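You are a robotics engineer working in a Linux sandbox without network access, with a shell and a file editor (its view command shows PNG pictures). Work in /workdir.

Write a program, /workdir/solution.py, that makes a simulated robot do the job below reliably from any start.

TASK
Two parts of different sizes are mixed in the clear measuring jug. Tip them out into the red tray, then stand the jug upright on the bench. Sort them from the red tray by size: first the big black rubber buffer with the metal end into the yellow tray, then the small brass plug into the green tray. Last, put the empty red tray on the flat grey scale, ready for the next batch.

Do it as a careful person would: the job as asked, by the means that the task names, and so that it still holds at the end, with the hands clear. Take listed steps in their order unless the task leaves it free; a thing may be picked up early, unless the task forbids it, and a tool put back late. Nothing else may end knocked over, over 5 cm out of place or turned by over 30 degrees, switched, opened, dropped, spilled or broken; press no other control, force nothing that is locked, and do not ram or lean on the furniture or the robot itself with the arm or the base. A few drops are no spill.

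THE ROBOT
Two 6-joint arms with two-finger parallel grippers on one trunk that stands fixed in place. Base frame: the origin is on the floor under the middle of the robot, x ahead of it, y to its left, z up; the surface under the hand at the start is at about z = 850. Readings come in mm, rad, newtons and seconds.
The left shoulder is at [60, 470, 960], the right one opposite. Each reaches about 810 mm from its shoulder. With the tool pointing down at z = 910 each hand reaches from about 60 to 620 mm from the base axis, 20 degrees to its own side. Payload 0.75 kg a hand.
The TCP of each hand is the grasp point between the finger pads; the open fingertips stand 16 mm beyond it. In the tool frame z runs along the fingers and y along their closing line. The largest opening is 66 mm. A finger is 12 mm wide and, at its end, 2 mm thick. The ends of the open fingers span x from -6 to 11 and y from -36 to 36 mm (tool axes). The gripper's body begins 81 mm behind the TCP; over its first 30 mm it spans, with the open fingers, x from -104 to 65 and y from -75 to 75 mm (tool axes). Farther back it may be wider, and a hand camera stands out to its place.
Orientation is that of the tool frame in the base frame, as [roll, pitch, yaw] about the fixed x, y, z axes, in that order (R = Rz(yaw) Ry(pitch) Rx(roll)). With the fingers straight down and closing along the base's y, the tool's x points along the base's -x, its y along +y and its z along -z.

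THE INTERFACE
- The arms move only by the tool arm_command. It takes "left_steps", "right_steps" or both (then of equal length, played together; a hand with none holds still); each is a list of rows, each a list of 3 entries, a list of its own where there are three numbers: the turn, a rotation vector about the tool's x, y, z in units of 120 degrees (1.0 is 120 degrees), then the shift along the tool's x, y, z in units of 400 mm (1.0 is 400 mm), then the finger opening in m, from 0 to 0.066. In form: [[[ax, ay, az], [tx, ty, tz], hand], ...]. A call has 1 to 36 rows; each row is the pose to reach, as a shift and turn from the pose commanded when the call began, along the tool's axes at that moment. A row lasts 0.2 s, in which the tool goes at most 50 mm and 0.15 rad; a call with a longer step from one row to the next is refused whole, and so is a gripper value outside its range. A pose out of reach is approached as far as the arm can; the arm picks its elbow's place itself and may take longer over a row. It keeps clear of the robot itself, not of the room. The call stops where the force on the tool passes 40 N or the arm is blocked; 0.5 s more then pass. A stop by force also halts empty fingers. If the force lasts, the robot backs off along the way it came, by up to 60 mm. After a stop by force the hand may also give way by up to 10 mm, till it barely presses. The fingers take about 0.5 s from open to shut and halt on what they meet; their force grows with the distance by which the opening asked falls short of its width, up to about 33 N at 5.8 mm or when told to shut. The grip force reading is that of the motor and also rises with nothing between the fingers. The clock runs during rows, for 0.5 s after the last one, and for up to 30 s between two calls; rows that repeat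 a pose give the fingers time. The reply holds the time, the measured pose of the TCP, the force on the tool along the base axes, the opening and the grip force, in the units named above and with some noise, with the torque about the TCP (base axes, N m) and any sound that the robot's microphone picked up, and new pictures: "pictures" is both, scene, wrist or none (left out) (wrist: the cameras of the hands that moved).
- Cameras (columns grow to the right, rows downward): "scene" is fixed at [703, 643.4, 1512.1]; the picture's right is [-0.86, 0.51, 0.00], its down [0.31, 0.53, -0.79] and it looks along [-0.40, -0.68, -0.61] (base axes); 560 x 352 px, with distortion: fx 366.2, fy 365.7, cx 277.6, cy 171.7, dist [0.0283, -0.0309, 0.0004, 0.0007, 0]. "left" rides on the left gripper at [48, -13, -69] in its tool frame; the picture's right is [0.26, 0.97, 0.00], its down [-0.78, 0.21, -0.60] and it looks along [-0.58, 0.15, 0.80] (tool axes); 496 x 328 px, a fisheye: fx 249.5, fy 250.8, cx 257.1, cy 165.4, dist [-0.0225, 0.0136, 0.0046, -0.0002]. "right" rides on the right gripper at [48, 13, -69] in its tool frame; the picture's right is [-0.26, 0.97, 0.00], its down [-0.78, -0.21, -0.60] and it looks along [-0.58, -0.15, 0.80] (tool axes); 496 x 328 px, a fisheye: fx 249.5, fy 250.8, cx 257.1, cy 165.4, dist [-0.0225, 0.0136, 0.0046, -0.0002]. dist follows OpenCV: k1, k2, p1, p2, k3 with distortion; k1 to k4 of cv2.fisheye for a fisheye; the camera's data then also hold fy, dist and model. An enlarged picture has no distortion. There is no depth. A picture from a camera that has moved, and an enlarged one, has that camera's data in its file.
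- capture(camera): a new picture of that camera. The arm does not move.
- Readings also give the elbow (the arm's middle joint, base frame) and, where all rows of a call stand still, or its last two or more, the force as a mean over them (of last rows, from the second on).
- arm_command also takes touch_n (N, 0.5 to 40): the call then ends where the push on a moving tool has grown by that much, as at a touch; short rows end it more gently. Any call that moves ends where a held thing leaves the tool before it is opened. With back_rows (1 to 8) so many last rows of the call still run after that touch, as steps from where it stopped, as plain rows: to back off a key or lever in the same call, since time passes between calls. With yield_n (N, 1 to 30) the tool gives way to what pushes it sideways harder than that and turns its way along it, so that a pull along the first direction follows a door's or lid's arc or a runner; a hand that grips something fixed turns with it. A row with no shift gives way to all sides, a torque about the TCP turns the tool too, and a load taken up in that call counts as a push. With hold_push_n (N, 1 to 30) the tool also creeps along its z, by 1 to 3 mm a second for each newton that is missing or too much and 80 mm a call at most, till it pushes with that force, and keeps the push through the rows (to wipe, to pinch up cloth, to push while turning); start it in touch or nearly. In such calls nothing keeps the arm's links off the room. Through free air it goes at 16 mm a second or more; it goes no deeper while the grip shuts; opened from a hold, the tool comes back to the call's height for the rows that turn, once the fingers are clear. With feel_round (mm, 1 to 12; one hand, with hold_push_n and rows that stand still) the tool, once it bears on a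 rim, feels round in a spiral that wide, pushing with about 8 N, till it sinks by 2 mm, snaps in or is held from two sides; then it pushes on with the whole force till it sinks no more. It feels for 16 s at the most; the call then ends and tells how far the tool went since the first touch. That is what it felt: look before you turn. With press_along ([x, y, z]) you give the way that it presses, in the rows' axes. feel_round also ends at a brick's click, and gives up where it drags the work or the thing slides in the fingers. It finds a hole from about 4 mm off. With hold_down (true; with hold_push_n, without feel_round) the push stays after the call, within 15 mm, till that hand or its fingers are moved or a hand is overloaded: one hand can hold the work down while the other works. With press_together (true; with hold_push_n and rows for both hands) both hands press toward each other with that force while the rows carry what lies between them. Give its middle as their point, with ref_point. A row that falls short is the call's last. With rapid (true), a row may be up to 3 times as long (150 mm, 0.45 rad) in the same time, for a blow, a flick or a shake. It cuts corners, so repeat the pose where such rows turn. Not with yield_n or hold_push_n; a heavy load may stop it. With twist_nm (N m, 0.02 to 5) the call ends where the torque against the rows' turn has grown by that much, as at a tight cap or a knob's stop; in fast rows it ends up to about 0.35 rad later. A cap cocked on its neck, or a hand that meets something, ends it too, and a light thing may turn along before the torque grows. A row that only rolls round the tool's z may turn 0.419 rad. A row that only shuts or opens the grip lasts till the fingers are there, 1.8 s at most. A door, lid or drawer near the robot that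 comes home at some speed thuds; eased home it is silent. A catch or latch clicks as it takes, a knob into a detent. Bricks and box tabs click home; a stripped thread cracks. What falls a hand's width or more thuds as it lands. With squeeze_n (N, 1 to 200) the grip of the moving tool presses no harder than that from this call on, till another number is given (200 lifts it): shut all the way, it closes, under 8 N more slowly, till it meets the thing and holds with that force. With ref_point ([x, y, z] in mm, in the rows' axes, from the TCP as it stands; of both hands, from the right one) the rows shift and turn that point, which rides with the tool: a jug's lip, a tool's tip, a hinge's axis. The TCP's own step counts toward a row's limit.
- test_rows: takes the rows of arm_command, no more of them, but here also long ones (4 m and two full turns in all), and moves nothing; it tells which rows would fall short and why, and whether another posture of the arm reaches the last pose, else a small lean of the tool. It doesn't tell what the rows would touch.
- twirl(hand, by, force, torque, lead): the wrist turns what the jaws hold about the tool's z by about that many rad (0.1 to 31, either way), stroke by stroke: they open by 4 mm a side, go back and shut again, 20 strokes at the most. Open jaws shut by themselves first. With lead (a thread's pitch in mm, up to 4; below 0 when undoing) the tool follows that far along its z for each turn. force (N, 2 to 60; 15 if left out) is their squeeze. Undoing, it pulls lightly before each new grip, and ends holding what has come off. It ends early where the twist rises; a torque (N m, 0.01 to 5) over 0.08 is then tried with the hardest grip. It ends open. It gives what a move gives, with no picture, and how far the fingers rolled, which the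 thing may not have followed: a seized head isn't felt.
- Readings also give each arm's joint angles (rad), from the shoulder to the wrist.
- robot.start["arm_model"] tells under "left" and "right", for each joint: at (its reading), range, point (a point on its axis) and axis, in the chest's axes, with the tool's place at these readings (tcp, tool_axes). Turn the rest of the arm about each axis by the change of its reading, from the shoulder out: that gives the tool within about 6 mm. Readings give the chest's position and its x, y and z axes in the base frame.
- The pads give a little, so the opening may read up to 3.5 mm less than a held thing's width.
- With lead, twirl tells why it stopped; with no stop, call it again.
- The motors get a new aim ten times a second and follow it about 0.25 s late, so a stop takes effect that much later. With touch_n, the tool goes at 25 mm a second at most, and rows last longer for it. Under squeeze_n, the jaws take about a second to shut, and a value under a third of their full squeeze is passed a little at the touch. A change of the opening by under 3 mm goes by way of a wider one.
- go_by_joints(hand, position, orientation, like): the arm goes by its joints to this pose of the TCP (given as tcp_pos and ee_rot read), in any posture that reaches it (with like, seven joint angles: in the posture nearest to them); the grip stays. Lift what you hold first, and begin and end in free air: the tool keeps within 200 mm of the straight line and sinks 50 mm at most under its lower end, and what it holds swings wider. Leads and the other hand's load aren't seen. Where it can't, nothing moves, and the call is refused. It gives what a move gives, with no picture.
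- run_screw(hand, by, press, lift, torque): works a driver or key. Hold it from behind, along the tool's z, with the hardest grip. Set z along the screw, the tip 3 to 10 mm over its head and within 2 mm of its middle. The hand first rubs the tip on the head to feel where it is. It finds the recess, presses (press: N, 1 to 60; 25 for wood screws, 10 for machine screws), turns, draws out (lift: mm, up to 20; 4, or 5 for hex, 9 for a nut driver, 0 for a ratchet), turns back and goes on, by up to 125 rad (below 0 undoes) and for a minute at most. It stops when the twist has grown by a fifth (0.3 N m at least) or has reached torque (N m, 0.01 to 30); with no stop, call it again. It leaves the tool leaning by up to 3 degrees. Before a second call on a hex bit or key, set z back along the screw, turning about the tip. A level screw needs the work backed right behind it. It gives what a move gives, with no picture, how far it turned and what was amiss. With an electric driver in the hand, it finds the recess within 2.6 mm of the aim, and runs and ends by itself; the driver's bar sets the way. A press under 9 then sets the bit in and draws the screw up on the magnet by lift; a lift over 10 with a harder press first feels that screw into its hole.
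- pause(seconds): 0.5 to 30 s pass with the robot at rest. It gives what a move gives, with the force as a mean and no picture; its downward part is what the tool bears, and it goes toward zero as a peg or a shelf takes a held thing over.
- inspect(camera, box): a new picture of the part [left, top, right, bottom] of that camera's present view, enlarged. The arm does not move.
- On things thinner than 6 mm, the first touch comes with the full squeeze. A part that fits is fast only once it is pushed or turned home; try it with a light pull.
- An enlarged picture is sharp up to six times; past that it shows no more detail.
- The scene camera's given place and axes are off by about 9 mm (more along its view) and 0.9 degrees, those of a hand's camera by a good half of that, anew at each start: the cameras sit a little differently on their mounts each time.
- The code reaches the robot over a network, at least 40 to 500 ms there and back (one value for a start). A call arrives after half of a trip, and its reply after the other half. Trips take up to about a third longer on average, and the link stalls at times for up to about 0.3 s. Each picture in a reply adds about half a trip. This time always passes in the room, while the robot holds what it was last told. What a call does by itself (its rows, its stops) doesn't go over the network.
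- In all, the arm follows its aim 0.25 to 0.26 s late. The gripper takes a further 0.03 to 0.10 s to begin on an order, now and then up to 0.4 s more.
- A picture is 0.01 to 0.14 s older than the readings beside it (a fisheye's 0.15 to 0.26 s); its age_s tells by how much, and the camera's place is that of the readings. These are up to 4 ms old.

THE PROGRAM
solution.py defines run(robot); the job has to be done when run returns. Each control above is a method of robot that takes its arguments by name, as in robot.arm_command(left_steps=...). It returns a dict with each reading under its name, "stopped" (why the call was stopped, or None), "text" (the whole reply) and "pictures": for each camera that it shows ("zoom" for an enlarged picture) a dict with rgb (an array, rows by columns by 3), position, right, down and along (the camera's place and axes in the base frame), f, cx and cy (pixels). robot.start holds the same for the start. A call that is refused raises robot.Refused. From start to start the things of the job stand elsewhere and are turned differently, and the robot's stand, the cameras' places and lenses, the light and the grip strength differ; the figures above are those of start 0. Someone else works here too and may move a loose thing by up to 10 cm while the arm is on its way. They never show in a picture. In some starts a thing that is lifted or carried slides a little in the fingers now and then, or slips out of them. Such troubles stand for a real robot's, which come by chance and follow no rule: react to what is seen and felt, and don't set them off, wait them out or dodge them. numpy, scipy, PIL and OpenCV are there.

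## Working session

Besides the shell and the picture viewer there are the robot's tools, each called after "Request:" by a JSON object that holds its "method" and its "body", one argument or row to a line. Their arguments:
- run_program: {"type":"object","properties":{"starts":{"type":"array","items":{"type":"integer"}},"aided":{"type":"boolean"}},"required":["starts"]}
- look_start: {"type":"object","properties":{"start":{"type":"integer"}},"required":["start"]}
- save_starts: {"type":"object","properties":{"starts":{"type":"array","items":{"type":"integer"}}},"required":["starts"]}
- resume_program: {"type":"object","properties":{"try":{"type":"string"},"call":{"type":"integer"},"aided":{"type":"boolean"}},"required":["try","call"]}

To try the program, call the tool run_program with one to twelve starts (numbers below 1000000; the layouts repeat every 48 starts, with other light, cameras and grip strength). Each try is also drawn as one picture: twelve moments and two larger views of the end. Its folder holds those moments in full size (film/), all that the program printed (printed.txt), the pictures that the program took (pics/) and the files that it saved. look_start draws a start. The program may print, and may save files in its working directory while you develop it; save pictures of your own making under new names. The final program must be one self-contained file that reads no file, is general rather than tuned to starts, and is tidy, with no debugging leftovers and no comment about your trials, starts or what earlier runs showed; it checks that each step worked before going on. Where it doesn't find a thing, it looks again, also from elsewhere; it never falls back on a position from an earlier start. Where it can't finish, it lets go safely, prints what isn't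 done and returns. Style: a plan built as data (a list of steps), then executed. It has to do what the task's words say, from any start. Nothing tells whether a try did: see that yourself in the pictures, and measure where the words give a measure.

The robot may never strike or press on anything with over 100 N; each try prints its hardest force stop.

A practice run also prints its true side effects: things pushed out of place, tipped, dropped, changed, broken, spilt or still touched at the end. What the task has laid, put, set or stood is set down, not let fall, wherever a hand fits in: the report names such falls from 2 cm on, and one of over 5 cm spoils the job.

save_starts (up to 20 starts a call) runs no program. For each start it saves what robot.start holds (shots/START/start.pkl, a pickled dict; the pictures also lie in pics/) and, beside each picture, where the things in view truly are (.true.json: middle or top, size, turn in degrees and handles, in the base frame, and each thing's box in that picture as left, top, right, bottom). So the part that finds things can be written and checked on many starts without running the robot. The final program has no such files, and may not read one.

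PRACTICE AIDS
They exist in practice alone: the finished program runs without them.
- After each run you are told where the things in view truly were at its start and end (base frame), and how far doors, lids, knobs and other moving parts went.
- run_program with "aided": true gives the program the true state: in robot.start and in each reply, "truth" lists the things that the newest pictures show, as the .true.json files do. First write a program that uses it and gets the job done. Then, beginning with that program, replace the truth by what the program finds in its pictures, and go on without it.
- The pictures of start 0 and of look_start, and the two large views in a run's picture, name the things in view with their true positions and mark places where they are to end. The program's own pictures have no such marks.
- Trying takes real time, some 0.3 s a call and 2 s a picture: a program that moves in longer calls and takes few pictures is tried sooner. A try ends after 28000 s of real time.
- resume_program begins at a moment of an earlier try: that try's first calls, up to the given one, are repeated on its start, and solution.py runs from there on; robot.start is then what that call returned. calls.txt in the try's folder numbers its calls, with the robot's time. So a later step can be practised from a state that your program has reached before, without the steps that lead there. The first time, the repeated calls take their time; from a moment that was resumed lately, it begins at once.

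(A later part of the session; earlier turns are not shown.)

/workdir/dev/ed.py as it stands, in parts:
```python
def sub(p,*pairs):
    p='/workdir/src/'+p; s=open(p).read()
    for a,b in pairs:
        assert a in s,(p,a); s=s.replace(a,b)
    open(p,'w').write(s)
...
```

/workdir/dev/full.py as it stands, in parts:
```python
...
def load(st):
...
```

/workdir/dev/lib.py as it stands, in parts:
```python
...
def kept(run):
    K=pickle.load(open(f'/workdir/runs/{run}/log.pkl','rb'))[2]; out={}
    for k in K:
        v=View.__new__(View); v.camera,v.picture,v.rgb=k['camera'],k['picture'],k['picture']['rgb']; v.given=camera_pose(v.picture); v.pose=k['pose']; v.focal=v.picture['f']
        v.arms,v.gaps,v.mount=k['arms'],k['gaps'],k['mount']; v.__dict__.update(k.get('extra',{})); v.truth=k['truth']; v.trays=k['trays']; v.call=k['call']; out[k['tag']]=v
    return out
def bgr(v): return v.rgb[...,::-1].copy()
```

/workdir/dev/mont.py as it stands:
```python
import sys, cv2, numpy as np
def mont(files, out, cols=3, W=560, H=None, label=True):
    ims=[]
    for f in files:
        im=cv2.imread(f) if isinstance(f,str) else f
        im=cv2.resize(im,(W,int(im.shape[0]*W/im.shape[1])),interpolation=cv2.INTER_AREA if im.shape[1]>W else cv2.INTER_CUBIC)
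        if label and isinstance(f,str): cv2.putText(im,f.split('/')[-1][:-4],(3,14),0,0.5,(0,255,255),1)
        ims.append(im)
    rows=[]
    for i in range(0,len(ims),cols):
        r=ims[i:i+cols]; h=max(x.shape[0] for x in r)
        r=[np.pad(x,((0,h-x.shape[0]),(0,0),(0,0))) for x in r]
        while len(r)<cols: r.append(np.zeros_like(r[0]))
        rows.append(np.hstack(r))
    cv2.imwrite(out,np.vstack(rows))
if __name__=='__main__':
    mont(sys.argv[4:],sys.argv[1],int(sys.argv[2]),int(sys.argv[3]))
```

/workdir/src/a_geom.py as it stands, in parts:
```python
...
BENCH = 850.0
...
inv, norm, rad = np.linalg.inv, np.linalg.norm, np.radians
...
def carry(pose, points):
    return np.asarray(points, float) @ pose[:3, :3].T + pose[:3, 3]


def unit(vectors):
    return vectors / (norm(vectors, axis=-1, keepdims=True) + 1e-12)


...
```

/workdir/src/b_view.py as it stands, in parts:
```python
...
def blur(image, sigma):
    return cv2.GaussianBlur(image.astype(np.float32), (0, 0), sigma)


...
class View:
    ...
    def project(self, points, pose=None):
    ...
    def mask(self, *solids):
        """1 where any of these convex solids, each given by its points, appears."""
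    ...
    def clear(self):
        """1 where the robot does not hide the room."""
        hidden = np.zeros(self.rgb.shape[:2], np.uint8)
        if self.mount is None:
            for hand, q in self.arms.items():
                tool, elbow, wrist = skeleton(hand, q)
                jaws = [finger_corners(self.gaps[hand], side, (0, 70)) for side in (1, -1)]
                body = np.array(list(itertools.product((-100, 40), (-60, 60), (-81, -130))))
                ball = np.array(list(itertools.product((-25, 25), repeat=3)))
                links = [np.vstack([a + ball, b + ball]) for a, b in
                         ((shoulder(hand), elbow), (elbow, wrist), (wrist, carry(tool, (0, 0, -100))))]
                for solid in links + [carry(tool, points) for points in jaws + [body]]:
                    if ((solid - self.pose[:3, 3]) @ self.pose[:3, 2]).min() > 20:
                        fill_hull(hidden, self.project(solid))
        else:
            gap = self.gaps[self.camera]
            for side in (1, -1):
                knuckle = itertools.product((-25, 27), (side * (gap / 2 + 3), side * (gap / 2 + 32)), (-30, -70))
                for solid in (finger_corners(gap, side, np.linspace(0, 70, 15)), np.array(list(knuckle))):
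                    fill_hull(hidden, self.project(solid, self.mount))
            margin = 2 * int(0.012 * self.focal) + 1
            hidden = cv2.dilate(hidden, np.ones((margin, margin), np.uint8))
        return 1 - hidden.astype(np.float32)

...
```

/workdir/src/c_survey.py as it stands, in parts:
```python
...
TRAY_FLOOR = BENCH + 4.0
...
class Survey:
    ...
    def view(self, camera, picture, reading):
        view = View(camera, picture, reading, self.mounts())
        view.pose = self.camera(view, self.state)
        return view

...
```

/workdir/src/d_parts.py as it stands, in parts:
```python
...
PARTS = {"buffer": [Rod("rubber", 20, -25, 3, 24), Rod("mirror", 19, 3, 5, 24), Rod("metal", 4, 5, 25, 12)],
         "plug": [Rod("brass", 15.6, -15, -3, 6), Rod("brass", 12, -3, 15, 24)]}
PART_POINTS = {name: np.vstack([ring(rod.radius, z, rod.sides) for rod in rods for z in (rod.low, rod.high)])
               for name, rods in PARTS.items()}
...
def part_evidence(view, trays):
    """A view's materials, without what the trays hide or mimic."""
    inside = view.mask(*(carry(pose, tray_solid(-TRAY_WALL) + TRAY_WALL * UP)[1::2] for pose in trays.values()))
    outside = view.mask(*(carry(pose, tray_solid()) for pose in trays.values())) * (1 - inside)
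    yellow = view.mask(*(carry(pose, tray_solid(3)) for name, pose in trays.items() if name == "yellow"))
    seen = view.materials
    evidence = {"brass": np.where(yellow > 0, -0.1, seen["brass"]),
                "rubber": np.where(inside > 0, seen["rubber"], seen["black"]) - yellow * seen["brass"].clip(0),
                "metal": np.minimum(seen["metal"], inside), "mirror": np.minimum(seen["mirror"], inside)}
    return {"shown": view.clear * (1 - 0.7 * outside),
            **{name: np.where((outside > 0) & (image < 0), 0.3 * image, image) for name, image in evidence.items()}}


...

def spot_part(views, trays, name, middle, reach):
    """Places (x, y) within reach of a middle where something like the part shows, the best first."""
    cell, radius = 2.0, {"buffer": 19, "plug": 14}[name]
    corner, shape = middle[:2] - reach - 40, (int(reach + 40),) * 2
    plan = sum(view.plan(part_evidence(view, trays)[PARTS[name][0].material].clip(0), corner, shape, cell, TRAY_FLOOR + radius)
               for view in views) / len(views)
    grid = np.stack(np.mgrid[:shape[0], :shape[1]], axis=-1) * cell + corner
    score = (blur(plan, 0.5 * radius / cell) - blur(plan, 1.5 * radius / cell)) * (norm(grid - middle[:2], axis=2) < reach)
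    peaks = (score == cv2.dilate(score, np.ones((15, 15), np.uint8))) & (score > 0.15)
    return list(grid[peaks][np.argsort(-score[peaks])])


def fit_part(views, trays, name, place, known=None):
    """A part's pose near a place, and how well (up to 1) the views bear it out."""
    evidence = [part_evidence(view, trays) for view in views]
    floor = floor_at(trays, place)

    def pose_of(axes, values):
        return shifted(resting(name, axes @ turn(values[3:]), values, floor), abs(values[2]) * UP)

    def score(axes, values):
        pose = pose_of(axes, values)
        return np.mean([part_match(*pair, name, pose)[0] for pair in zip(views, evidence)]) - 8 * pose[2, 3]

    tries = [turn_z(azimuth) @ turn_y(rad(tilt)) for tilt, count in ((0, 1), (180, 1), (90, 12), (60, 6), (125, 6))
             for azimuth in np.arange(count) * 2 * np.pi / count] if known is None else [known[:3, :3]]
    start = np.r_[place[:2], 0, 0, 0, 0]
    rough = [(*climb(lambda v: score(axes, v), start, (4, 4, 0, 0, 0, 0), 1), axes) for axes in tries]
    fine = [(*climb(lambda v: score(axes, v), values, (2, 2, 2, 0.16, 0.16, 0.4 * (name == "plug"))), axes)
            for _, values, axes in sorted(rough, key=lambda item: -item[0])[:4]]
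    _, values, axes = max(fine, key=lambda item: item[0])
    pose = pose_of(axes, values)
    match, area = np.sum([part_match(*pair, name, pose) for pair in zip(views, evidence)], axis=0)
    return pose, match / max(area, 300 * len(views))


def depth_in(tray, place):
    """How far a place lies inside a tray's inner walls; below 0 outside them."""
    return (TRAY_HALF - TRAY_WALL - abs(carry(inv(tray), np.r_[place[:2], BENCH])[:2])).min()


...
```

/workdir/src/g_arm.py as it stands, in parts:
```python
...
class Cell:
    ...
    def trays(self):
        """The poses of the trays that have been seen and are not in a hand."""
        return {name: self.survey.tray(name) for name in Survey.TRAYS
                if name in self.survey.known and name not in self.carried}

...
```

View /workdir/dev/m.png

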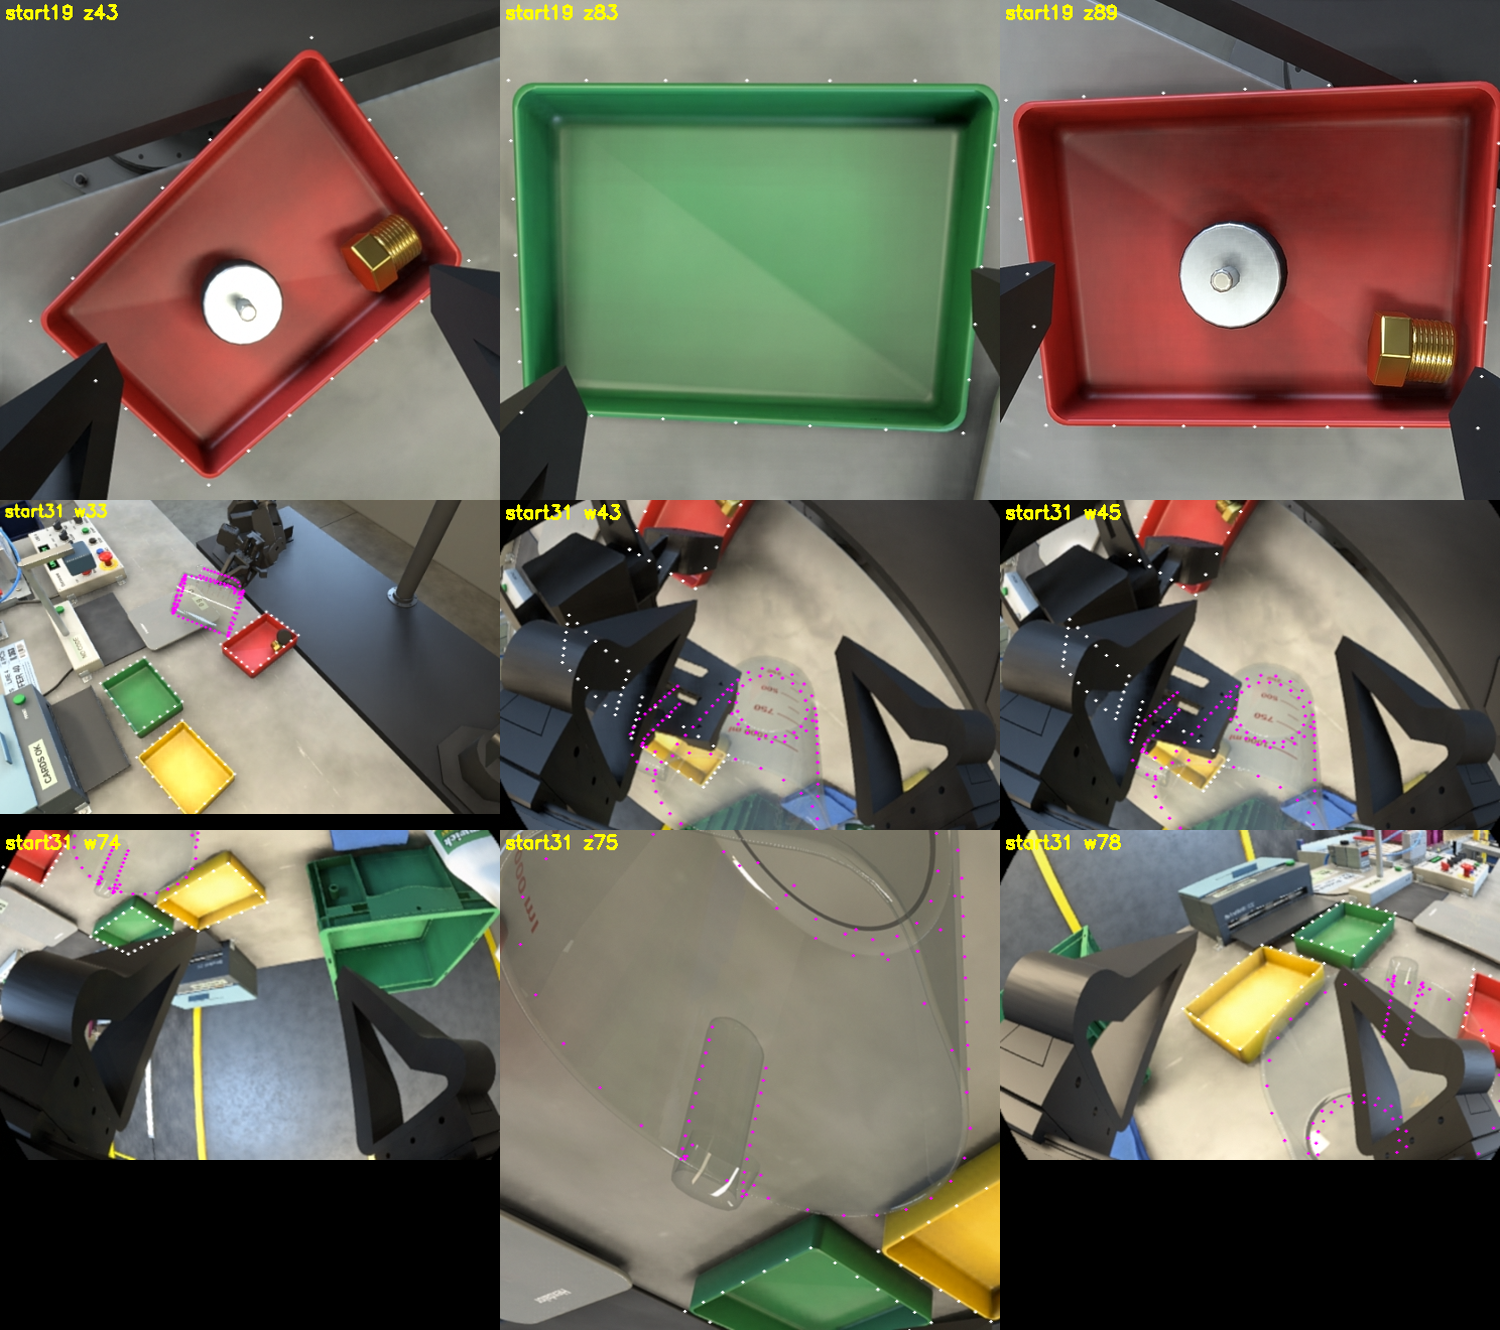

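```bash
cd /workdir/dev; cat > t21.py <<'E'
from lib import *
LOG,JL,K=pickle.load(open('/workdir/runs/010_start31/log.pkl','rb'))
for i in (41,42,44,46,48,50,52,54,64,65,66,68,71,73,76,77):
    n,kw,r=LOG[i]; print(i,n,[ (k,len(v)) for k,v in kw.items() if 'steps' in k]); 
    if n=='arm_command': print('   ',[l for l in r['text'].split('\n') if not l.startswith(('left_','right_','clock','chest','left ','right '))][:6])
for j in JL: 
    if 40<j['call']<80: print(j['call'],j['h'],j['err'],j['bias'])
E
python t21.py | cut -c1-700
```

```text
41 arm_command [('right_steps', 16)]
    []
42 arm_command [('left_steps', 21)]
    []
44 arm_command [('left_steps', 15)]
    []
46 arm_command [('left_steps', 8)]
    []
48 arm_command [('left_steps', 10)]
    []
50 arm_command [('left_steps', 17)]
    []
52 arm_command [('left_steps', 22)]
    []
54 arm_command [('right_steps', 2)]
    []
64 arm_command [('right_steps', 36)]
    []
65 arm_command [('right_steps', 3)]
    []
66 arm_command [('left_steps', 12)]
    []
68 arm_command [('left_steps', 8)]
    []
71 arm_command [('left_steps', 7)]
    []
73 arm_command [('left_steps', 13)]
    []
76 arm_command [('left_steps', 32)]
    []
77 arm_command [('left_steps', 7)]
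    []
41 right [0.13 0.51 5.99] [ 0.    0.   -0.    0.01  0.   -0.01]
42 left [ -9.25 140.04  35.31] [-0.05 -0.05  0.05 -0.05 -0.05 -0.05]
44 left [-60.62 160.38 -81.96] [-0.05 -0.05  0.05  0.05  0.05 -0.05]
46 left [-113.47   40.84 -102.04] [-0.04 -0.05  0.05  0.05  0.05 -0.05]
48 left [ -34.7  -133.13 -113.92] [ 0.05  0.05  0.    0.05 -0.04 -0.05]
50 left [-70.54 243.08 -26.62] [-0.04 -0.05  0.05 -0.05  0.05 -0.05]
52 left [ 110.   -124.03  125.44] [ 0.05  0.05 -0.05  0.05  0.05 -0.05]
54 right [ 1.91 -1.06  1.5 ] [-0.   -0.   -0.    0.01  0.   -0.01]
55 right [-0.73  0.32 -1.44] [-0.    0.    0.   -0.    0.   -0.01]
56 right [ 0.82 -0.18  0.54] [-0.    0.   -0.   -0.    0.   -0.01]
57 right [0.17 1.07 6.11] [-0.    0.   -0.   -0.    0.   -0.01]
59 right [-0.14 -0.23 -1.13] [-0.  0.  0. -0.  0. -0.]
61 right [ 0.46  0.02 -0.61] [-0.  0.  0. -0.  0. -0.]
63 right [-2.85  0.85 -1.65] [ 0.    0.01  0.   -0.    0.01 -0.  ]
65 right [-1.08 -1.58  1.06] [-0.02 -0.01  0.01  0.02 -0.   -0.02]
66 left [ 68.73  84.43 127.52] [-0.05  0.05 -0.05  0.05  0.05 -0.05]
68 left [ 53.08  82.06 121.5 ] [-0.05  0.02 -0.05  0.    0.05 -0.05]
71 left [-63.63  77.25  72.41] [-0.05 -0.05 -0.05 -0.04  0.05 -0.05]
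73 left [ 82.79 175.42  34.22] [-0.05 -0.05  0.05 -0.05 -0.05 -0.05]
76 left [ 24.45 153.25  38.36] [-0.05 -0.05  0.05 -0.05 -0.05  0.05]
77 left [ 69.67 134.26  69.1 ] [-0.05 -0.05  0.05 -0.05 -0.05  0.05]
```

```bash
cd /workdir/dev; cat > t21.py <<'E'
from lib import *
LOG,JL,K=pickle.load(open('/workdir/runs/010_start31/log.pkl','rb'))
for i in (41,42,44,66):
    n,kw,r=LOG[i]; print(i,n); print(r['text'][:1500]); print([k for k in r])
E
python t21.py | cut -c1-900
```

```text
41 arm_command
clock: 105.2
left_tcp_pos: [275.6, 461.8, 1148.3]
left_ee_rot: [-3.049, 0.087, 3.124]
left_ft_force: [0.2, -0.6, 0.8]
left_wrist_torque: [0.0, -0.04, 0.06]
left_finger_gap: 65.9
left_grip_force: 0.0
left_joint angles: [-0.054, -0.482, 0.0, 1.737, 0.101, 1.805, -0.049]
left_elbow: [-26.4, 462.5, 1254.6]
right_tcp_pos: [416.4, 71.6, 1017.3]
right_ee_rot: [3.03, -1.082, 0.536]
right_ft_force: [-8.4, -19.1, -4.1]
right_wrist_torque: [-0.04, -0.16, 0.22]
right_finger_gap: 6.1
right_grip_force: 26.2
right_joint angles: [1.18, 0.592, 0.0, 1.197, -1.096, 0.766, -1.826]
right_elbow: [143.6, -268.3, 1175.8]
right joints allow a turn about the tool's z of: [4.887, -1.222]
chest position: [-0.1, 0.0, 959.9]
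chest axes: [[1.0, 0.0, 0.0], [0.0, 1.0, 0.0], [0.0, 0.0, 1.0]]
['stopped', 'text', 'clock', 'left_tcp_pos', 'left_ee_rot', 'left_ft_force', 'left_wrist_torque', 'left_finger_gap', 'left_grip_force', 'left_joint angles', 'left_elbow', 'right_tcp_pos', 'right_ee_rot', 'right_ft_force', 'right_wrist_torque', 'right_finger_gap', 'right_grip_force', 'right_joint angles', 'right_elbow', "right joints allow a turn about the tool's z of", 'chest position', 'chest axes', 'truth']
42 arm_command
clock: 109.6
left_tcp_pos: [270.4, 98.0, 1070.7]
left_ee_rot: [-2.859, -0.234, -2.74]
left_ft_force: [-9.2, 12.4, -6.3]
left_wrist_torque: [0.37, 0.16, -0.16]
left_finger_gap: 65.9
left_grip_force: 0.0
left_joint angles: [0.923, 0.07, 0.0, 1.492, 0.295, 1.361, 1.326]
left_elbow: [111.0, 403.2, 1251.1]
left hand out of reach, approached as far as the arm can: row 15 (row 15: the arm would meet the other arm; short by 31.0 mm and 0.052 rad)
right_tcp_pos: [416.9, 71.9, 1017.7]
right_ee_rot: [3.033, -1.082, 0.533]
right_ft_force: [-5.7, -13.7, -2.1]
right_wrist_torque: [-0.05, -0.16, 0.17]
right_finger_gap: 6.1
right_grip_force: 26.0
right_joint angles: [1.18, 0.593, 0.0, 1.194, -1.094, 0.766, -1.826]
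right_elbow: [142.3, -269.3, 1175.8]
left joints allow a turn about the tool's z of: [3.142, 0.0]
chest position: [-0.1, 0.0, 959.9]
chest axes: [[1.0, 0.0, 0.0], [0.0, 1.0, 0.0], [0.0, 0.0, 1.0]]
['stopped', 'text', 'clock', 'left_tcp_pos', 'left_ee_rot', 'left_ft_force', 'left_wrist_torque', 'left_finger_gap', 'left_grip_force', 'left_joint angles', 'left_elbow', 'left hand out of reach, approached as far as the arm can', 'right_tcp_pos', 'right_ee_rot', 'right_ft_force', 'right_wrist_torque', 'right_finger_gap', 'right_grip_force', 'right_joint angles', 'right_elbow', "left joints allow a turn about the tool's z of", 'chest position', 'chest axes', 'truth']
44 arm_command
clock: 111.9
left_tcp_pos: [266.5, 94.1, 1071.5]
left_ee_rot: [-2.856, -0.244, -2.742]
left_ft_force: [-1.2, 2.9, 1.7]
left_wrist_torque: [0.01, -0.15, -0.04]
left_finger_gap: 65.9
left_grip_force: 0.0
left_joint angles: [0.93, 0.072, 0.0, 1.491, 0.305, 1.358, 1.333]
left_elbow: [108.4, 403.8, 1253.7]
left hand out of reach, approached as far as the arm can: row 1 (row 1: the arm would meet the other arm; short by 19.0 mm and 0.07 rad)
right_tcp_pos: [417.1, 71.8, 1017.7]
right_ee_rot: [3.033, -1.084, 0.53]
right_ft_force: [-5.3, -11.7, -1.3]
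right_wrist_torque: [-0.05, -0.13, 0.15]
right_finger_gap: 6.1
right_grip_force: 26.1
right_joint angles: [1.178, 0.593, 0.0, 1.194, -1.094, 0.766, -1.826]
right_elbow: [142.3, -269.3, 1175.8]
left joints allow a turn about the tool's z of: [0.0, 0.0]
chest position: [-0.1, 0.0, 959.9]
chest axes: [[1.0, 0.0, 0.0], [0.0, 1.0, 0.0], [0.0, 0.0, 1.0]]
['stopped', 'text', 'clock', 'left_tcp_pos', 'left_ee_rot', 'left_ft_force', 'left_wrist_torque', 'left_finger_gap', 'left_grip_force', 'left_joint angles', 'left_elbow', 'left hand out of reach, approached as far as the arm can', 'right_tcp_pos', 'right_ee_rot', 'right_ft_force', 'right_wrist_torque', 'right_finger_gap', 'right_grip_force', 'right_joint angles', 'right_elbow', "left joints allow a turn about the tool's z of", 'chest position', 'chest axes', 'truth']
66 arm_command
clock: 154.7
left_tcp_pos: [404.6, 244.9, 1311.0]
left_ee_rot: [-2.594, 0.106, -2.569]
left_ft_force: [-4.4, 1.5, -2.0]
left_wrist_torque: [0.1, 0.01, -0.01]
left_finger_gap: 65.9
left_grip_force: 0.1
left_joint angles: [0.494, 0.332, 0.0, 0.218, 0.197, 2.053, 1.175]
left_elbow: [193.8, 396.5, 1222.9]
left hand out of reach, approached as far as the arm can: row 1 (row 1: the arm is stretched; short by 19.0 mm and 0.052 rad)
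right_tcp_pos: [275.9, -480.4, 1150.0]
right_ee_rot: [-3.1, 0.094, -3.14]
right_ft_force: [-0.3, 1.2, -7.3]
right_wrist_torque: [-0.11, -0.18, -0.06]
right_finger_gap: 66.0
right_grip_force: 0.0
right_joint angles: [-0.01, -0.485, 0.0, 1.733, -0.04, 1.799, -0.023]
right_elbow: [-27.3, -469.2, 1256.9]
left joints allow a turn about the tool's z of: [4.189, -1.745]
chest position: [-0.1, 0.0, 959.9]
chest axes: [[1.0, 0.0, 0.0], [0.0, 1.0, 0.0], [0.0, 0.0, 1.0]]
['stopped', 'text', 'clock', 'left_tcp_pos', 'left_ee_rot', 'left_ft_force', 'left_wrist_torque', 'left_finger_gap', 'left_grip_force', 'left_joint angles', 'left_elbow', 'left hand out of reach, approached as far as the arm can', 'right_tcp_pos', 'right_ee_rot', 'right_ft_force', 'right_wrist_torque', 'right_finger_gap', 'right_grip_force', 'right_joint angles', 'right_elbow', "left joints allow a turn about the tool's z of", 'chest position', 'chest axes', 'truth']
```

```bash
cd /workdir/dev; cat ed.py; cat t19.py | head -30; python - <<'E'
import pickle,glob
for r in sorted(glob.glob('/workdir/runs/*/log.pkl')):
    L=pickle.load(open(r,'rb'))
    K=L[2]; print(r.split('/')[-2],len(K),[k for k in K[0]][:14] if K else '')
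K=pickle.load(open('/workdir/runs/010_start0/log.pkl','rb'))[2]
for t in K[-1]['truth']: print(t)
E
```

```text
def sub(p,*pairs):
    p='/workdir/src/'+p; s=open(p).read()
    for a,b in pairs:
        assert a in s,(p,a); s=s.replace(a,b)
    open(p,'w').write(s)
def cut(p,a,b,new):
    p='/workdir/src/'+p; s=open(p).read(); i=s.index(a); j=s.index(b,i) if b else len(s)
    open(p,'w').write(s[:i]+new+s[j:])
from lib import *
class R: pass
def fake(i,trays=None):
    r=R(); r.start=shot(i); c=Cell(r); S=c.survey; l=LAY[i]
    for n in S.TRAYS: S.state[S.SLOTS[n]]=l[n] if trays is None else place_of(trays[n]); S.known.add(n)
    c.jug=standing(l['jug']+[15,120,0.4]); c.scale=standing(l['pan']*[1,1,0],SCALE_TOP); return c
if __name__=='__main__':
  from t9 import draw
  ims=[]
  for k in (0,4,6,19,31,42):
    K=kept(f'008_start{k}'); V=[K[f'parts{i}z'] for i in range(3) if f'parts{i}z' in K]
    for i,v in enumerate(V): v.grey=K[f'parts{i}'].grey
    T=V[-1].trays; c=fake(k,T); P={n:fit_part(V,T,n,spot_part(V,T,n,T['red'][:3,3],110)[0])[0] for n in PARTS}; im=bgr(V[0])
    for n,goal in (('buffer','yellow'),('plug','green')):
        t0=time.time(); nominal=frame(position=(3,0,5))
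        fav=[h for h in SIDE if plan_release(c,c.arms[h],n,nominal,50,T[goal],{}) is not None]; t1=time.time()
        g=plan_grasp(c,n,P[n],{'plug':P['plug']} if n=='buffer' else {},fav); t2=time.time()
        if g is None: print(k,n,'none'); continue
        rel=plan_release(c,c.arms[g.hand],n,inv(g.pose)@P[n],g.gap+8,T[goal],{})
        pts=carry(g.pose,finger_skin(g.gap)+PAD+FINGER_TIP*UP)
        print(k,n,fav,g.hand,'m %.1f gap %.1f w %.0f lean %.0f wall %.1f part %.1f tipz %.0f'%(g.merit,g.gap,g.width,np.degrees(np.arccos(-g.pose[2,2])),from_trays(T,P[n][:3,3],pts).min(),from_part(n,P[n],pts).min(),pts[:,2].min()),'rel',None if rel is None else (carry(inv(T[goal]),rel[:3,3]).round(),round(np.degrees(np.arccos(-rel[2,2]))),round(ease(g.hand,rel),2)),'%.1fs %.1fs'%(t1-t0,t2-t1))
        for s in (1,-1):
            cv2.polylines(im,[cv2.convexHull((V[0].project(carry(g.pose,finger_corners(g.gap,s,(0,25))))*8).astype(np.int32))],True,(255,255,0) if n=='buffer' else (0,255,0),1,cv2.LINE_AA,3)
    ims.append(im)
  mont(ims,'m.png',3,520)
  out=[]
  for i in range(48):
    c=fake(i); r=plan_tray_move(c,'red')
    out.append(None if r is None else (r[0][0],r[2],round(np.degrees(wrap(r[2]*np.pi/2-LAY[i]['red'][2])))))
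  print(out)Traceback (most recent call last):
  File "<stdin>", line 4, in <module>
KeyError: 0
```

```bash
cd /workdir/dev; python - <<'E'
import pickle,glob
for r in sorted(glob.glob('/workdir/runs/*/log.pkl')):
    L=pickle.load(open(r,'rb'))
    try: K=L[2]; print(r.split('/')[-2],len(K),[k['tag'] for k in K if k['camera']!='scene'][-14:])
    except Exception as e: print(r,'old')
K=pickle.load(open('/workdir/runs/010_start0/log.pkl','rb'))[2]
for t in K[-1]['truth']: print(t)
E
```

```text
/workdir/runs/004_start15/log.pkl old
/workdir/runs/005_start15/log.pkl old
/workdir/runs/005_start3/log.pkl old
/workdir/runs/006_start15/log.pkl old
/workdir/runs/006_start3/log.pkl old
/workdir/runs/007_start15/log.pkl old
008_start0 27 ['jug2z', 'held', 'p65', 'p125', 'back', 'stood', 'parts0', 'parts0z', 'parts1', 'parts1z', 'parts2', 'parts2z', 'empty', 'emptyz']
008_start19 27 ['jug2z', 'held', 'p65', 'p125', 'back', 'stood', 'parts0', 'parts0z', 'parts1', 'parts1z', 'parts2', 'parts2z', 'empty', 'emptyz']
008_start31 27 ['jug2z', 'held', 'p65', 'p125', 'back', 'stood', 'parts0', 'parts0z', 'parts1', 'parts1z', 'parts2', 'parts2z', 'empty', 'emptyz']
008_start4 27 ['jug2z', 'held', 'p65', 'p125', 'back', 'stood', 'parts0', 'parts0z', 'parts1', 'parts1z', 'parts2', 'parts2z', 'empty', 'emptyz']
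008_start42 27 ['jug2z', 'held', 'p65', 'p125', 'back', 'stood', 'parts0', 'parts0z', 'parts1', 'parts1z', 'parts2', 'parts2z', 'empty', 'emptyz']
008_start6 27 ['jug2z', 'held', 'p65', 'p125', 'back', 'stood', 'parts0', 'parts0z', 'parts1', 'parts1z', 'parts2', 'parts2z', 'empty', 'emptyz']
009_start6 68 ['w171', 'w179', 'z180', 'w182', 'w184', 'w191', 'w193', 'w195', 'w203', 'z204', 'w206', 'w208', 'w215', 'w217']
010_start0 38 ['w64', 'z65', 'w67', 'z68', 'w70', 'z71', 'w73', 'z74', 'w76', 'z77', 'w79', 'z80', 'w82', 'z83']
010_start19 56 ['z101', 'w103', 'z104', 'w106', 'z107', 'z108', 'w110', 'z111', 'w113', 'z114', 'w116', 'z117', 'w119', 'z120']
010_start31 42 ['w78', 'w84', 'w86', 'w88', 'w91', 'w93', 'w96', 'w98', 'z99', 'w102', 'w104', 'w106', 'z107', 'w110']
010_start4 41 ['w83', 'z84', 'w86', 'z87', 'w89', 'z90', 'w100', 'w107', 'w109', 'z110', 'w112', 'w114', 'w123', 'w131']
{'name': 'measuring jug', 'centre': [375.0, 287.0, 922.0], 'size': [173.0, 120.0, 145.0], 'yaw': -95.0, 'tilt': 0, 'foot_top_z': [850.0, 995.0], 'handles': [[368.0, 207.0, 930.0]]}
{'name': 'parts tray', 'centre': [290.0, 65.0, 867.0], 'size': [170.0, 120.0, 35.0], 'yaw': 159.0, 'tilt': 0, 'foot_top_z': [850.0, 885.0]}
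{'name': 'packing top', 'top': [600.0, 145.0, 850.0], 'size': [1200.0, 780.0], 'yaw': -90.0}
{'name': 'rubber buffer', 'centre': [307.0, 93.0, 879.0], 'size': [40.0, 40.0, 50.0], 'yaw': 7.0, 'tilt': 0, 'foot_top_z': [854.0, 904.0]}
{'name': 'parts tray', 'centre': [599.0, 254.0, 867.0], 'size': [170.0, 120.0, 35.0], 'yaw': -175.0, 'tilt': 0, 'foot_top_z': [850.0, 885.0]}
{'name': 'brass plug', 'centre': [233.0, 92.0, 867.0], 'size': [31.0, 27.0, 30.0], 'yaw': 60.0, 'tilt': 95, 'foot_top_z': [846.0, 889.0]}
{'name': 'parts tray', 'centre': [592.0, 40.0, 867.0], 'size': [170.0, 120.0, 35.0], 'yaw': -93.0, 'tilt': 0, 'foot_top_z': [850.0, 885.0]}
{'name': 'flat scale pan', 'top': [432.0, -150.0, 868.0], 'size': [146.0, 140.0], 'yaw': -90.0}
{'name': 'emergency stop button', 'centre': [490.0, -425.0, 920.0], 'handles': [[490.0, -425.0, 927.0]], 'moves': 'slides', 'axis': [0.0, 0.0, -1.0], 'now': 0.0, 'shut_open': [0.0, 8.0]}
{'name': 'flat scale tare button', 'centre': [328.0, -205.0, 869.0], 'handles': [[328.0, -205.0, 871.0]], 'moves': 'slides', 'axis': [0.0, 0.0, -1.0], 'now': -0.0, 'shut_open': [0.0, 2.0]}
{'name': 'roller direction switch', 'centre': [560.0, -493.0, 907.0], 'handles': [[560.0, -493.0, 913.0]], 'moves': 'turns', 'axis': [0.0, 0.0, -1.0], 'pivot': [560.0, -493.0, 895.0], 'now': 90.0, 'shut_open': [0.0, 90.0]}
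{'name': 'main switch', 'centre': [560.0, -425.0, 908.0], 'handles': [[560.0, -425.0, 913.0]], 'moves': 'turns', 'axis': [0.0, 0.0, -1.0], 'pivot': [560.0, -425.0, 895.0], 'now': 90.0, 'shut_open': [0.0, 90.0]}
{'name': 'speed dial', 'centre': [490.0, -697.0, 906.0], 'handles': [[490.0, -697.0, 913.0]], 'moves': 'turns', 'axis': [0.0, 0.0, -1.0], 'pivot': [490.0, -697.0, 895.0], 'now': 45.0, 'shut_open': [0.0, 90.0]}
{'name': 'flat scale', 'centre': [414.0, -150.0, 859.0], 'size': [170.0, 220.0, 18.0], 'yaw': -90.0, 'tilt': 0, 'foot_top_z': [850.0, 868.0]}
{'name': 'clamp switch', 'centre': [560.0, -629.0, 907.0], 'handles': [[560.0, -629.0, 913.0]], 'moves': 'turns', 'axis': [0.0, 0.0, -1.0], 'pivot': [560.0, -629.0, 895.0], 'now': 0.0, 'shut_open': [0.0, 90.0]}
{'name': 'rod switch', 'centre': [560.0, -697.0, 907.0], 'handles': [[560.0, -697.0, 913.0]], 'moves': 'turns', 'axis': [0.0, 0.0, -1.0], 'pivot': [560.0, -697.0, 895.0], 'now': 0.0, 'shut_open': [0.0, 90.0]}
```

```bash
cd /workdir/dev; python - <<'E'
from ed import *
sub('d_parts.py',
('''    return {"shown": view.clear * (1 - 0.7 * outside),
''','''    return {"shown": view.clear * (1 - 0.7 * outside), "plug": evidence["brass"].clip(0),
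            "buffer": np.maximum(evidence["rubber"], evidence["metal"]).clip(0),
'''),
('part_evidence(view, trays)[PARTS[name][0].material].clip(0)','part_evidence(view, trays)[name]'),
('''def spot_part(''','''def part_blend(view, evidence, name, pose):
    """The share of a band round a part's silhouette that looks like the part as well."""
    inner, outer = (view.mask(carry(pose, PART_POINTS[name] + by * unit(PART_POINTS[name]))) for by in (4, 16))
    band = (outer - inner) * view.clear
    return (band * evidence[name]).sum() / (band.sum() + 1)


def spot_part('''))
E
cat > t22.py <<'E'
from lib import *
import sys
NM={'buffer':'rubber buffer','plug':'brass plug'}
out=[]
for run in sys.argv[1:]:
    V=kept(run); tags=list(V)
    for i,t in enumerate(tags):
        v=V[t]
        if v.camera=='scene': continue
        if run.startswith('008'):
            if not t.startswith('parts'): continue
            if t.endswith('z'): v.grey=V[t[:-1]].grey
        elif v.call<40: continue
        T=v.trays; 
        tr={n:[np.array(x['centre']) for x in v.truth if x['name']==NM[n]] for n in NM}
        eye=v.pose[:3,3]; a=v.pose[:3,2]; hit=eye+a*(BENCH-eye[2])/a[2]
        if not 150<norm(hit-eye)<520 or a[2]>-0.5: continue
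        zoom='z' in t
        for n in PARTS:
            for rank,p in enumerate(spot_part([v],T,n,hit,105 if zoom else 220)[:3]):
                pose,q=fit_part([v],T,n,p); b=part_blend(v,part_evidence(v,T),n,pose)
                d=norm(pose[:2,3]-tr[n][0][:2]) if tr[n] else 999
                tray=next((k for k,at in T.items() if depth_in(at,pose[:2,3])>0),None)
                out.append((run,t,n,rank,q,b,d,tray,pose))
    pickle.dump(out,open('t22_%s.pkl'%sys.argv[1],'wb'))
E
(python t22.py 010_start0 010_start4 008_start0 008_start19 008_start31 008_start4 008_start42 008_start6 & python t22.py 010_start19 009_start6 010_start31; wait) 2>&1 | tail -5
cat > t23.py <<'E'
from lib import *
out=sum([pickle.load(open(f,'rb')) for f in glob.glob('t22_*.pkl')],[])
for n in PARTS:
    pos=[o for o in out if o[2]==n and o[6]<22]; neg=[o for o in out if o[2]==n and o[6]>=22]
    print(n,len(pos),len(neg))
    for o in sorted(pos,key=lambda o:o[4]-o[5])[:10]: print('  pos',o[0],o[1],o[3],'q %.2f b %.2f d %.0f'%o[4:7],o[7])
    print('  b of pos',np.percentile([o[5] for o in pos],[50,90,100]),'ranks',np.bincount([o[3] for o in pos]))
    for o in sorted(neg,key=lambda o:-(o[4]-o[5]))[:14]: print('  neg',o[0],o[1],o[3],'q %.2f b %.2f d %.0f'%o[4:7],o[7],o[8][:3,3].round())
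E
python t23.py
```

```text
buffer 94 276
  pos 008_start6 parts1 0 q 0.31 b 0.00 d 9 red
  pos 008_start6 parts2 0 q 0.36 b 0.02 d 12 red
  pos 008_start31 parts1 0 q 0.41 b 0.02 d 16 red
  pos 008_start42 parts2 0 q 0.40 b 0.00 d 6 red
  pos 009_start6 w52 0 q 0.40 b 0.00 d 2 red
  pos 008_start42 parts2z 0 q 0.50 b 0.09 d 6 red
  pos 008_start31 parts2 0 q 0.42 b 0.00 d 11 red
  pos 008_start0 parts2 0 q 0.43 b 0.00 d 13 red
  pos 009_start6 w59 0 q 0.43 b 0.00 d 6 red
  pos 008_start42 parts2z 1 q 0.53 b 0.09 d 4 red
  b of pos [0.   0.02 0.09] ranks [90  3  1]
  neg 010_start31 w43 2 q 1.65 b 0.36 d 382 yellow [556.  99. 870.]
  neg 009_start6 w143 0 q 1.24 b 0.00 d 385 None [ 482. -288.  870.]
  neg 009_start6 w167 0 q 1.23 b 0.00 d 385 None [ 481. -288.  870.]
  neg 010_start31 w43 1 q 1.62 b 0.40 d 382 yellow [558.  97. 874.]
  neg 010_start4 w61 1 q 1.18 b 0.00 d 183 None [170. -70. 870.]
  neg 009_start6 w215 0 q 1.17 b 0.00 d 397 None [ 487. -300.  870.]
  neg 009_start6 w191 0 q 1.16 b 0.01 d 392 None [ 488. -295.  870.]
  neg 009_start6 w115 0 q 1.13 b 0.01 d 108 None [522.  11. 870.]
  neg 010_start31 w45 2 q 1.55 b 0.43 d 388 yellow [564.  98. 874.]
  neg 009_start6 w124 0 q 0.99 b 0.00 d 117 None [508.  -9. 870.]
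  neg 009_start6 w195 1 q 0.99 b 0.00 d 541 None [ 463. -444.  870.]
  neg 010_start4 w123 0 q 0.99 b 0.00 d 542 None [ 492. -394.  870.]
  neg 008_start31 parts0z 1 q 0.98 b 0.00 d 147 None [ 196. -106.  868.]
  neg 009_start6 w171 1 q 0.99 b 0.01 d 540 None [ 465. -444.  870.]
plug 107 4
  pos 010_start4 w83 0 q -0.36 b 0.00 d 4 red
  pos 010_start4 w41 0 q -0.32 b 0.00 d 5 red
  pos 009_start6 w56 1 q -0.21 b 0.01 d 9 red
  pos 009_start6 w84 0 q -0.19 b 0.02 d 9 red
  pos 009_start6 w84 1 q -0.20 b 0.00 d 10 red
  pos 009_start6 w56 0 q -0.17 b 0.01 d 11 red
  pos 009_start6 w42 0 q -0.12 b 0.02 d 12 red
  pos 009_start6 w42 1 q -0.12 b 0.02 d 12 red
  pos 010_start4 w55 0 q 0.04 b 0.00 d 6 red
  pos 010_start31 w104 0 q 0.24 b 0.00 d 1 red
  b of pos [0.   0.   0.02] ranks [104   3]
  neg 010_start4 w100 0 q 1.01 b 0.08 d 55 green [518.   6. 869.]
  neg 010_start4 w100 1 q 1.01 b 0.13 d 61 None [522.  10. 864.]
  neg 009_start6 w101 0 q 1.02 b 0.27 d 48 green [604. -94. 869.]
  neg 009_start6 w101 1 q 1.04 b 0.48 d 59 None [607. -82. 865.]
```

```bash
cd /workdir/dev; cat > t24.py <<'E'
from lib import *
out=sum([pickle.load(open(f,'rb')) for f in glob.glob('t22_*.pkl')],[])
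neg=[o for o in out if o[2]=='buffer' and o[6]>=22 and o[4]-o[5]>0.35]
print(len(neg)); C={}; ims=[]; seen=set()
for o in sorted(neg,key=lambda o:-(o[4]-o[5])):
    key=(o[0],tuple((o[8][:2,3]/60).round()))
    if key in seen: continue
    seen.add(key)
    if o[0] not in C: C[o[0]]=kept(o[0])
    v=C[o[0]][o[1]]; im=bgr(v)
    cv2.polylines(im,[cv2.convexHull(v.project(carry(o[8],PART_POINTS['buffer'])).astype(np.int32))],True,(0,255,0),2)
    cv2.putText(im,'%s %s %.2f %.2f'%(o[0][4:],o[1],o[4],o[5]),(5,22),0,0.8,(0,255,255),2); ims.append(im)
print(len(ims)); mont(ims[:20],'m.png',5,330)
E
python t24.py
```

```text
80
46
```

View /workdir/dev/m.png

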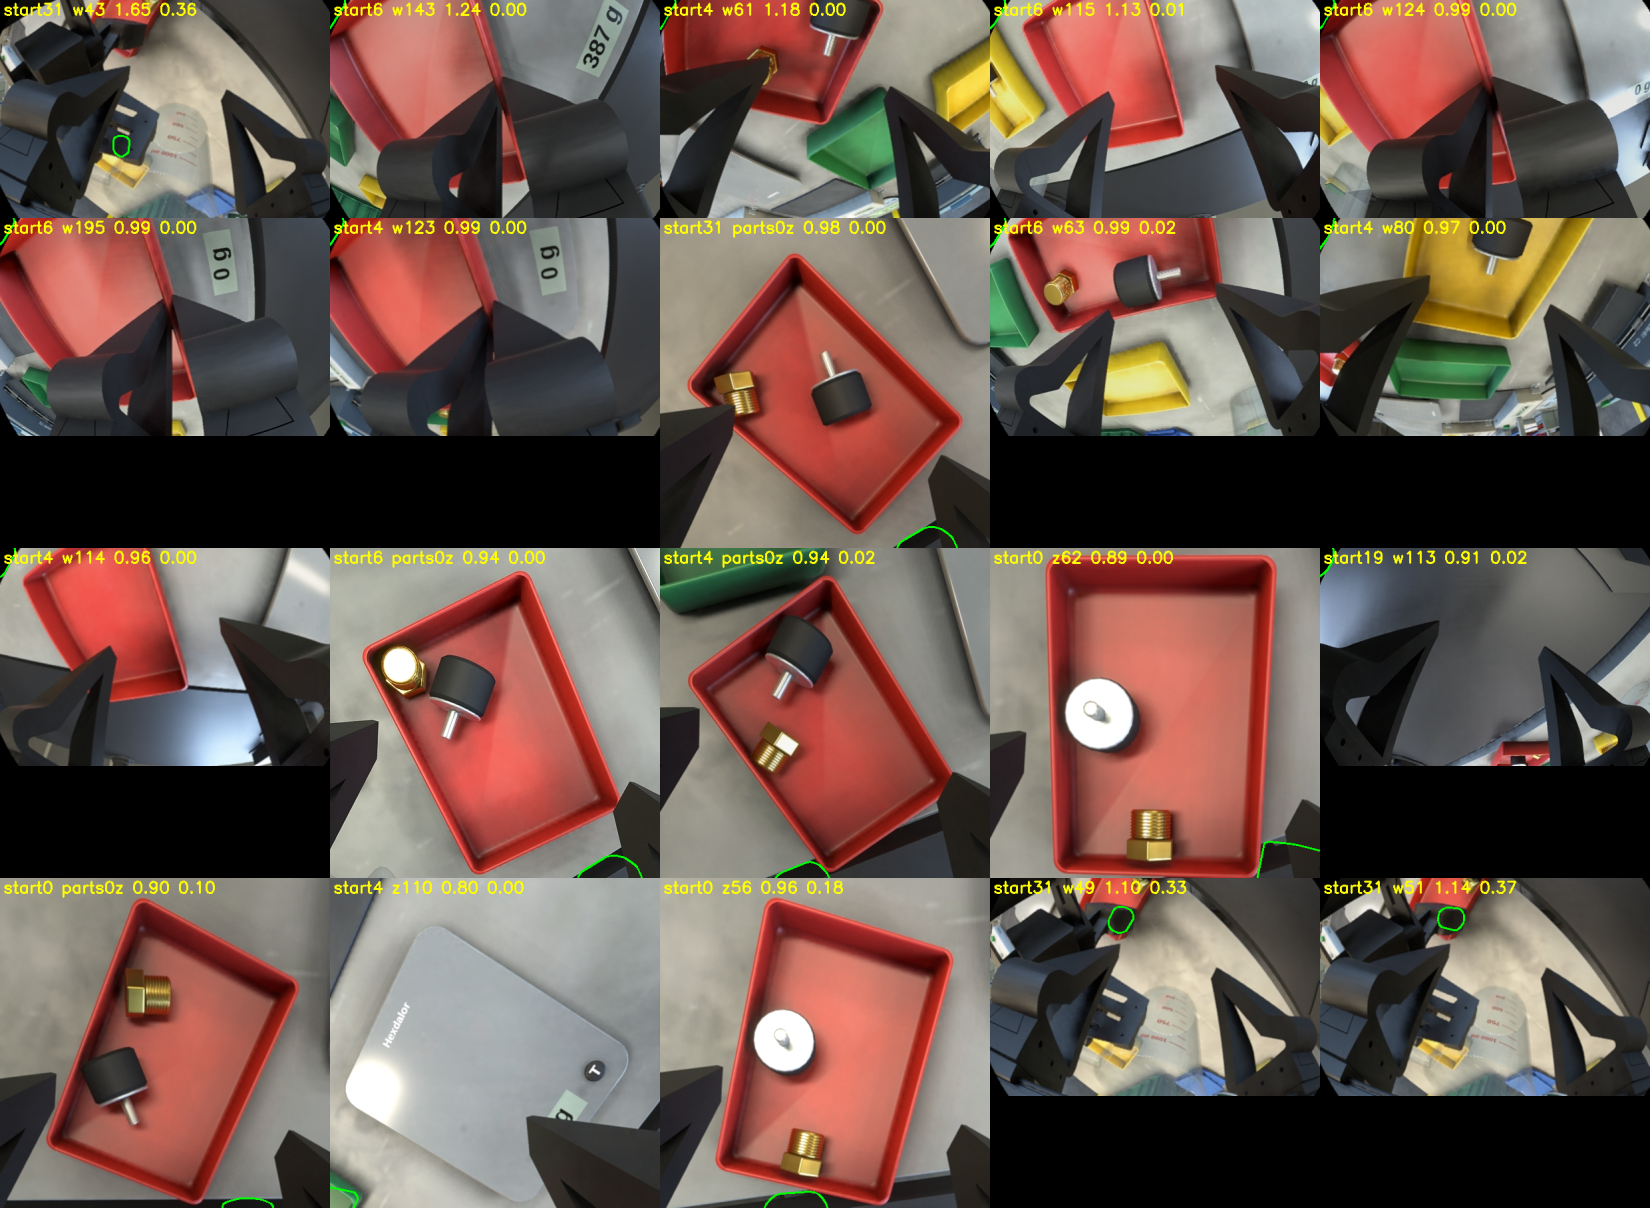

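```bash
cd /workdir/dev; python - <<'E'
from ed import *
sub('b_view.py',
('''            margin = 2 * int(0.012 * self.focal) + 1
''','''            if self.picture.get("model") == "fisheye":
                row, column = np.indices(hidden.shape)
                hidden[np.hypot(column - self.picture["cx"], row - self.picture["cy"]) > 1.1 * self.focal] = 1
            margin = 2 * int(0.012 * self.focal) + 1
'''),
('"""1 where the robot does not hide the room."""','"""1 where neither the robot nor the rim of the lens hides the room."""'))
sub('d_parts.py',
('''    return pose, match / max(area, 300 * len(views))''',
'''    blend = np.mean([part_blend(*pair, name, pose) for pair in zip(views, evidence)])
    return pose, match / max(area, 3 * PARTS[name][0].radius ** 2 * len(views)) - 1.5 * blend'''))
E
cat > t25.py <<'E'
from lib import *
NM={'buffer':'rubber buffer','plug':'brass plug'}
def scores(view,trays,name,middle,reach):
    cell, radius = 2.0, {"buffer": 19, "plug": 14}[name]
    corner, shape = middle[:2] - reach - 40, (int(reach + 40),) * 2
    plan = view.plan(part_evidence(view, trays)[name], corner, shape, cell, TRAY_FLOOR + radius)
    grid = np.stack(np.mgrid[:shape[0], :shape[1]], axis=-1) * cell + corner
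    score = (blur(plan, 0.5 * radius / cell) - blur(plan, 1.5 * radius / cell)) * (norm(grid - middle[:2], axis=2) < reach)
    peaks = (score == cv2.dilate(score, np.ones((15, 15), np.uint8))) & (score > 0.02)
    o=np.argsort(-score[peaks]); return grid[peaks][o],score[peaks][o]
for run,tags in (('010_start0','w41 w55 w61 w67'),('010_start19','w42 w64 w78 w88 w94'),('010_start4','w41 w55 w58 w83 w86'),('009_start6','w42 w56 w59 w84 w87'),*[(f'008_start{k}','parts0 parts1 parts2') for k in (0,4,6,19,31,42)]):
    V=kept(run); s=run
    for t in tags.split():
        if t not in V: continue
        v=V[t]; s+=' |'
        for n in PARTS:
            tr=[np.array(x['centre']) for x in v.truth if x['name']==NM[n]]
            if not tr or depth_in(v.trays['red'],tr[0])<0: continue
            P,S=scores(v,v.trays,n,v.trays['red'][:3,3],220); k=np.where(norm(P-tr[0][:2],axis=1)<25)[0]
            s+=' %s:%s'%(n[0],'-' if not len(k) else '%d/%.2f'%(k[0],S[k[0]]))+('(%.2f)'%max([x for j,x in enumerate(S) if j not in k],default=0))
    print(s)
E
python t25.py
```

```text
010_start0 | b:0/0.67(0.46) p:0/0.65(0.00) | b:0/0.67(0.38) p:0/0.59(0.00) | b:0/0.67(0.37) p:0/0.59(0.00) | b:0/0.67(0.37) p:0/0.60(0.00)
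010_start19 | b:0/0.67(0.21) p:0/0.65(0.00) | b:0/0.67(0.28) p:0/0.65(0.00) | b:0/0.67(0.32) p:0/0.66(0.00) | b:0/0.67(0.28) p:0/0.65(0.00) | b:0/0.67(0.29) p:0/0.64(0.00)
010_start4 | b:0/0.65(0.43) p:0/0.25(0.00) | b:0/0.65(0.43) p:0/0.35(0.00) | b:0/0.64(0.33) p:0/0.66(0.00) | p:0/0.23(0.00) | p:0/0.64(0.00)
009_start6 | b:0/0.65(0.47) p:0/0.33(0.29) | b:0/0.65(0.46) p:0/0.36(0.00) | b:0/0.54(0.49) p:0/0.64(0.00) | p:0/0.35(0.00) | p:0/0.66(0.00)
008_start0 | b:0/0.64(0.41) p:0/0.53(0.00) | b:0/0.63(0.40) p:0/0.66(0.00) | b:0/0.65(0.27) p:0/0.53(0.00)
008_start4 | b:0/0.61(0.41) p:0/0.59(0.00) | b:0/0.61(0.24) p:0/0.65(0.04) | b:0/0.64(0.30) p:0/0.64(0.00)
008_start6 | b:1/0.63(0.65) p:0/0.63(0.00) | b:0/0.45(0.28) p:0/0.64(0.00) | b:0/0.50(0.42) p:0/0.67(0.00)
008_start19 | b:0/0.65(0.41) p:0/0.55(0.00) | b:0/0.54(0.03) p:0/0.66(0.00) | b:0/0.66(0.30) p:0/0.64(0.00)
008_start31 | b:0/0.64(0.37) p:0/0.58(0.00) | b:0/0.65(0.43) p:0/0.62(0.00) | b:0/0.64(0.23) p:0/0.65(0.00)
008_start42 | b:0/0.65(0.32) p:0/0.63(0.00) | b:0/0.65(0.45) p:0/0.64(0.00) | b:0/0.63(0.15) p:0/0.67(0.00)
```

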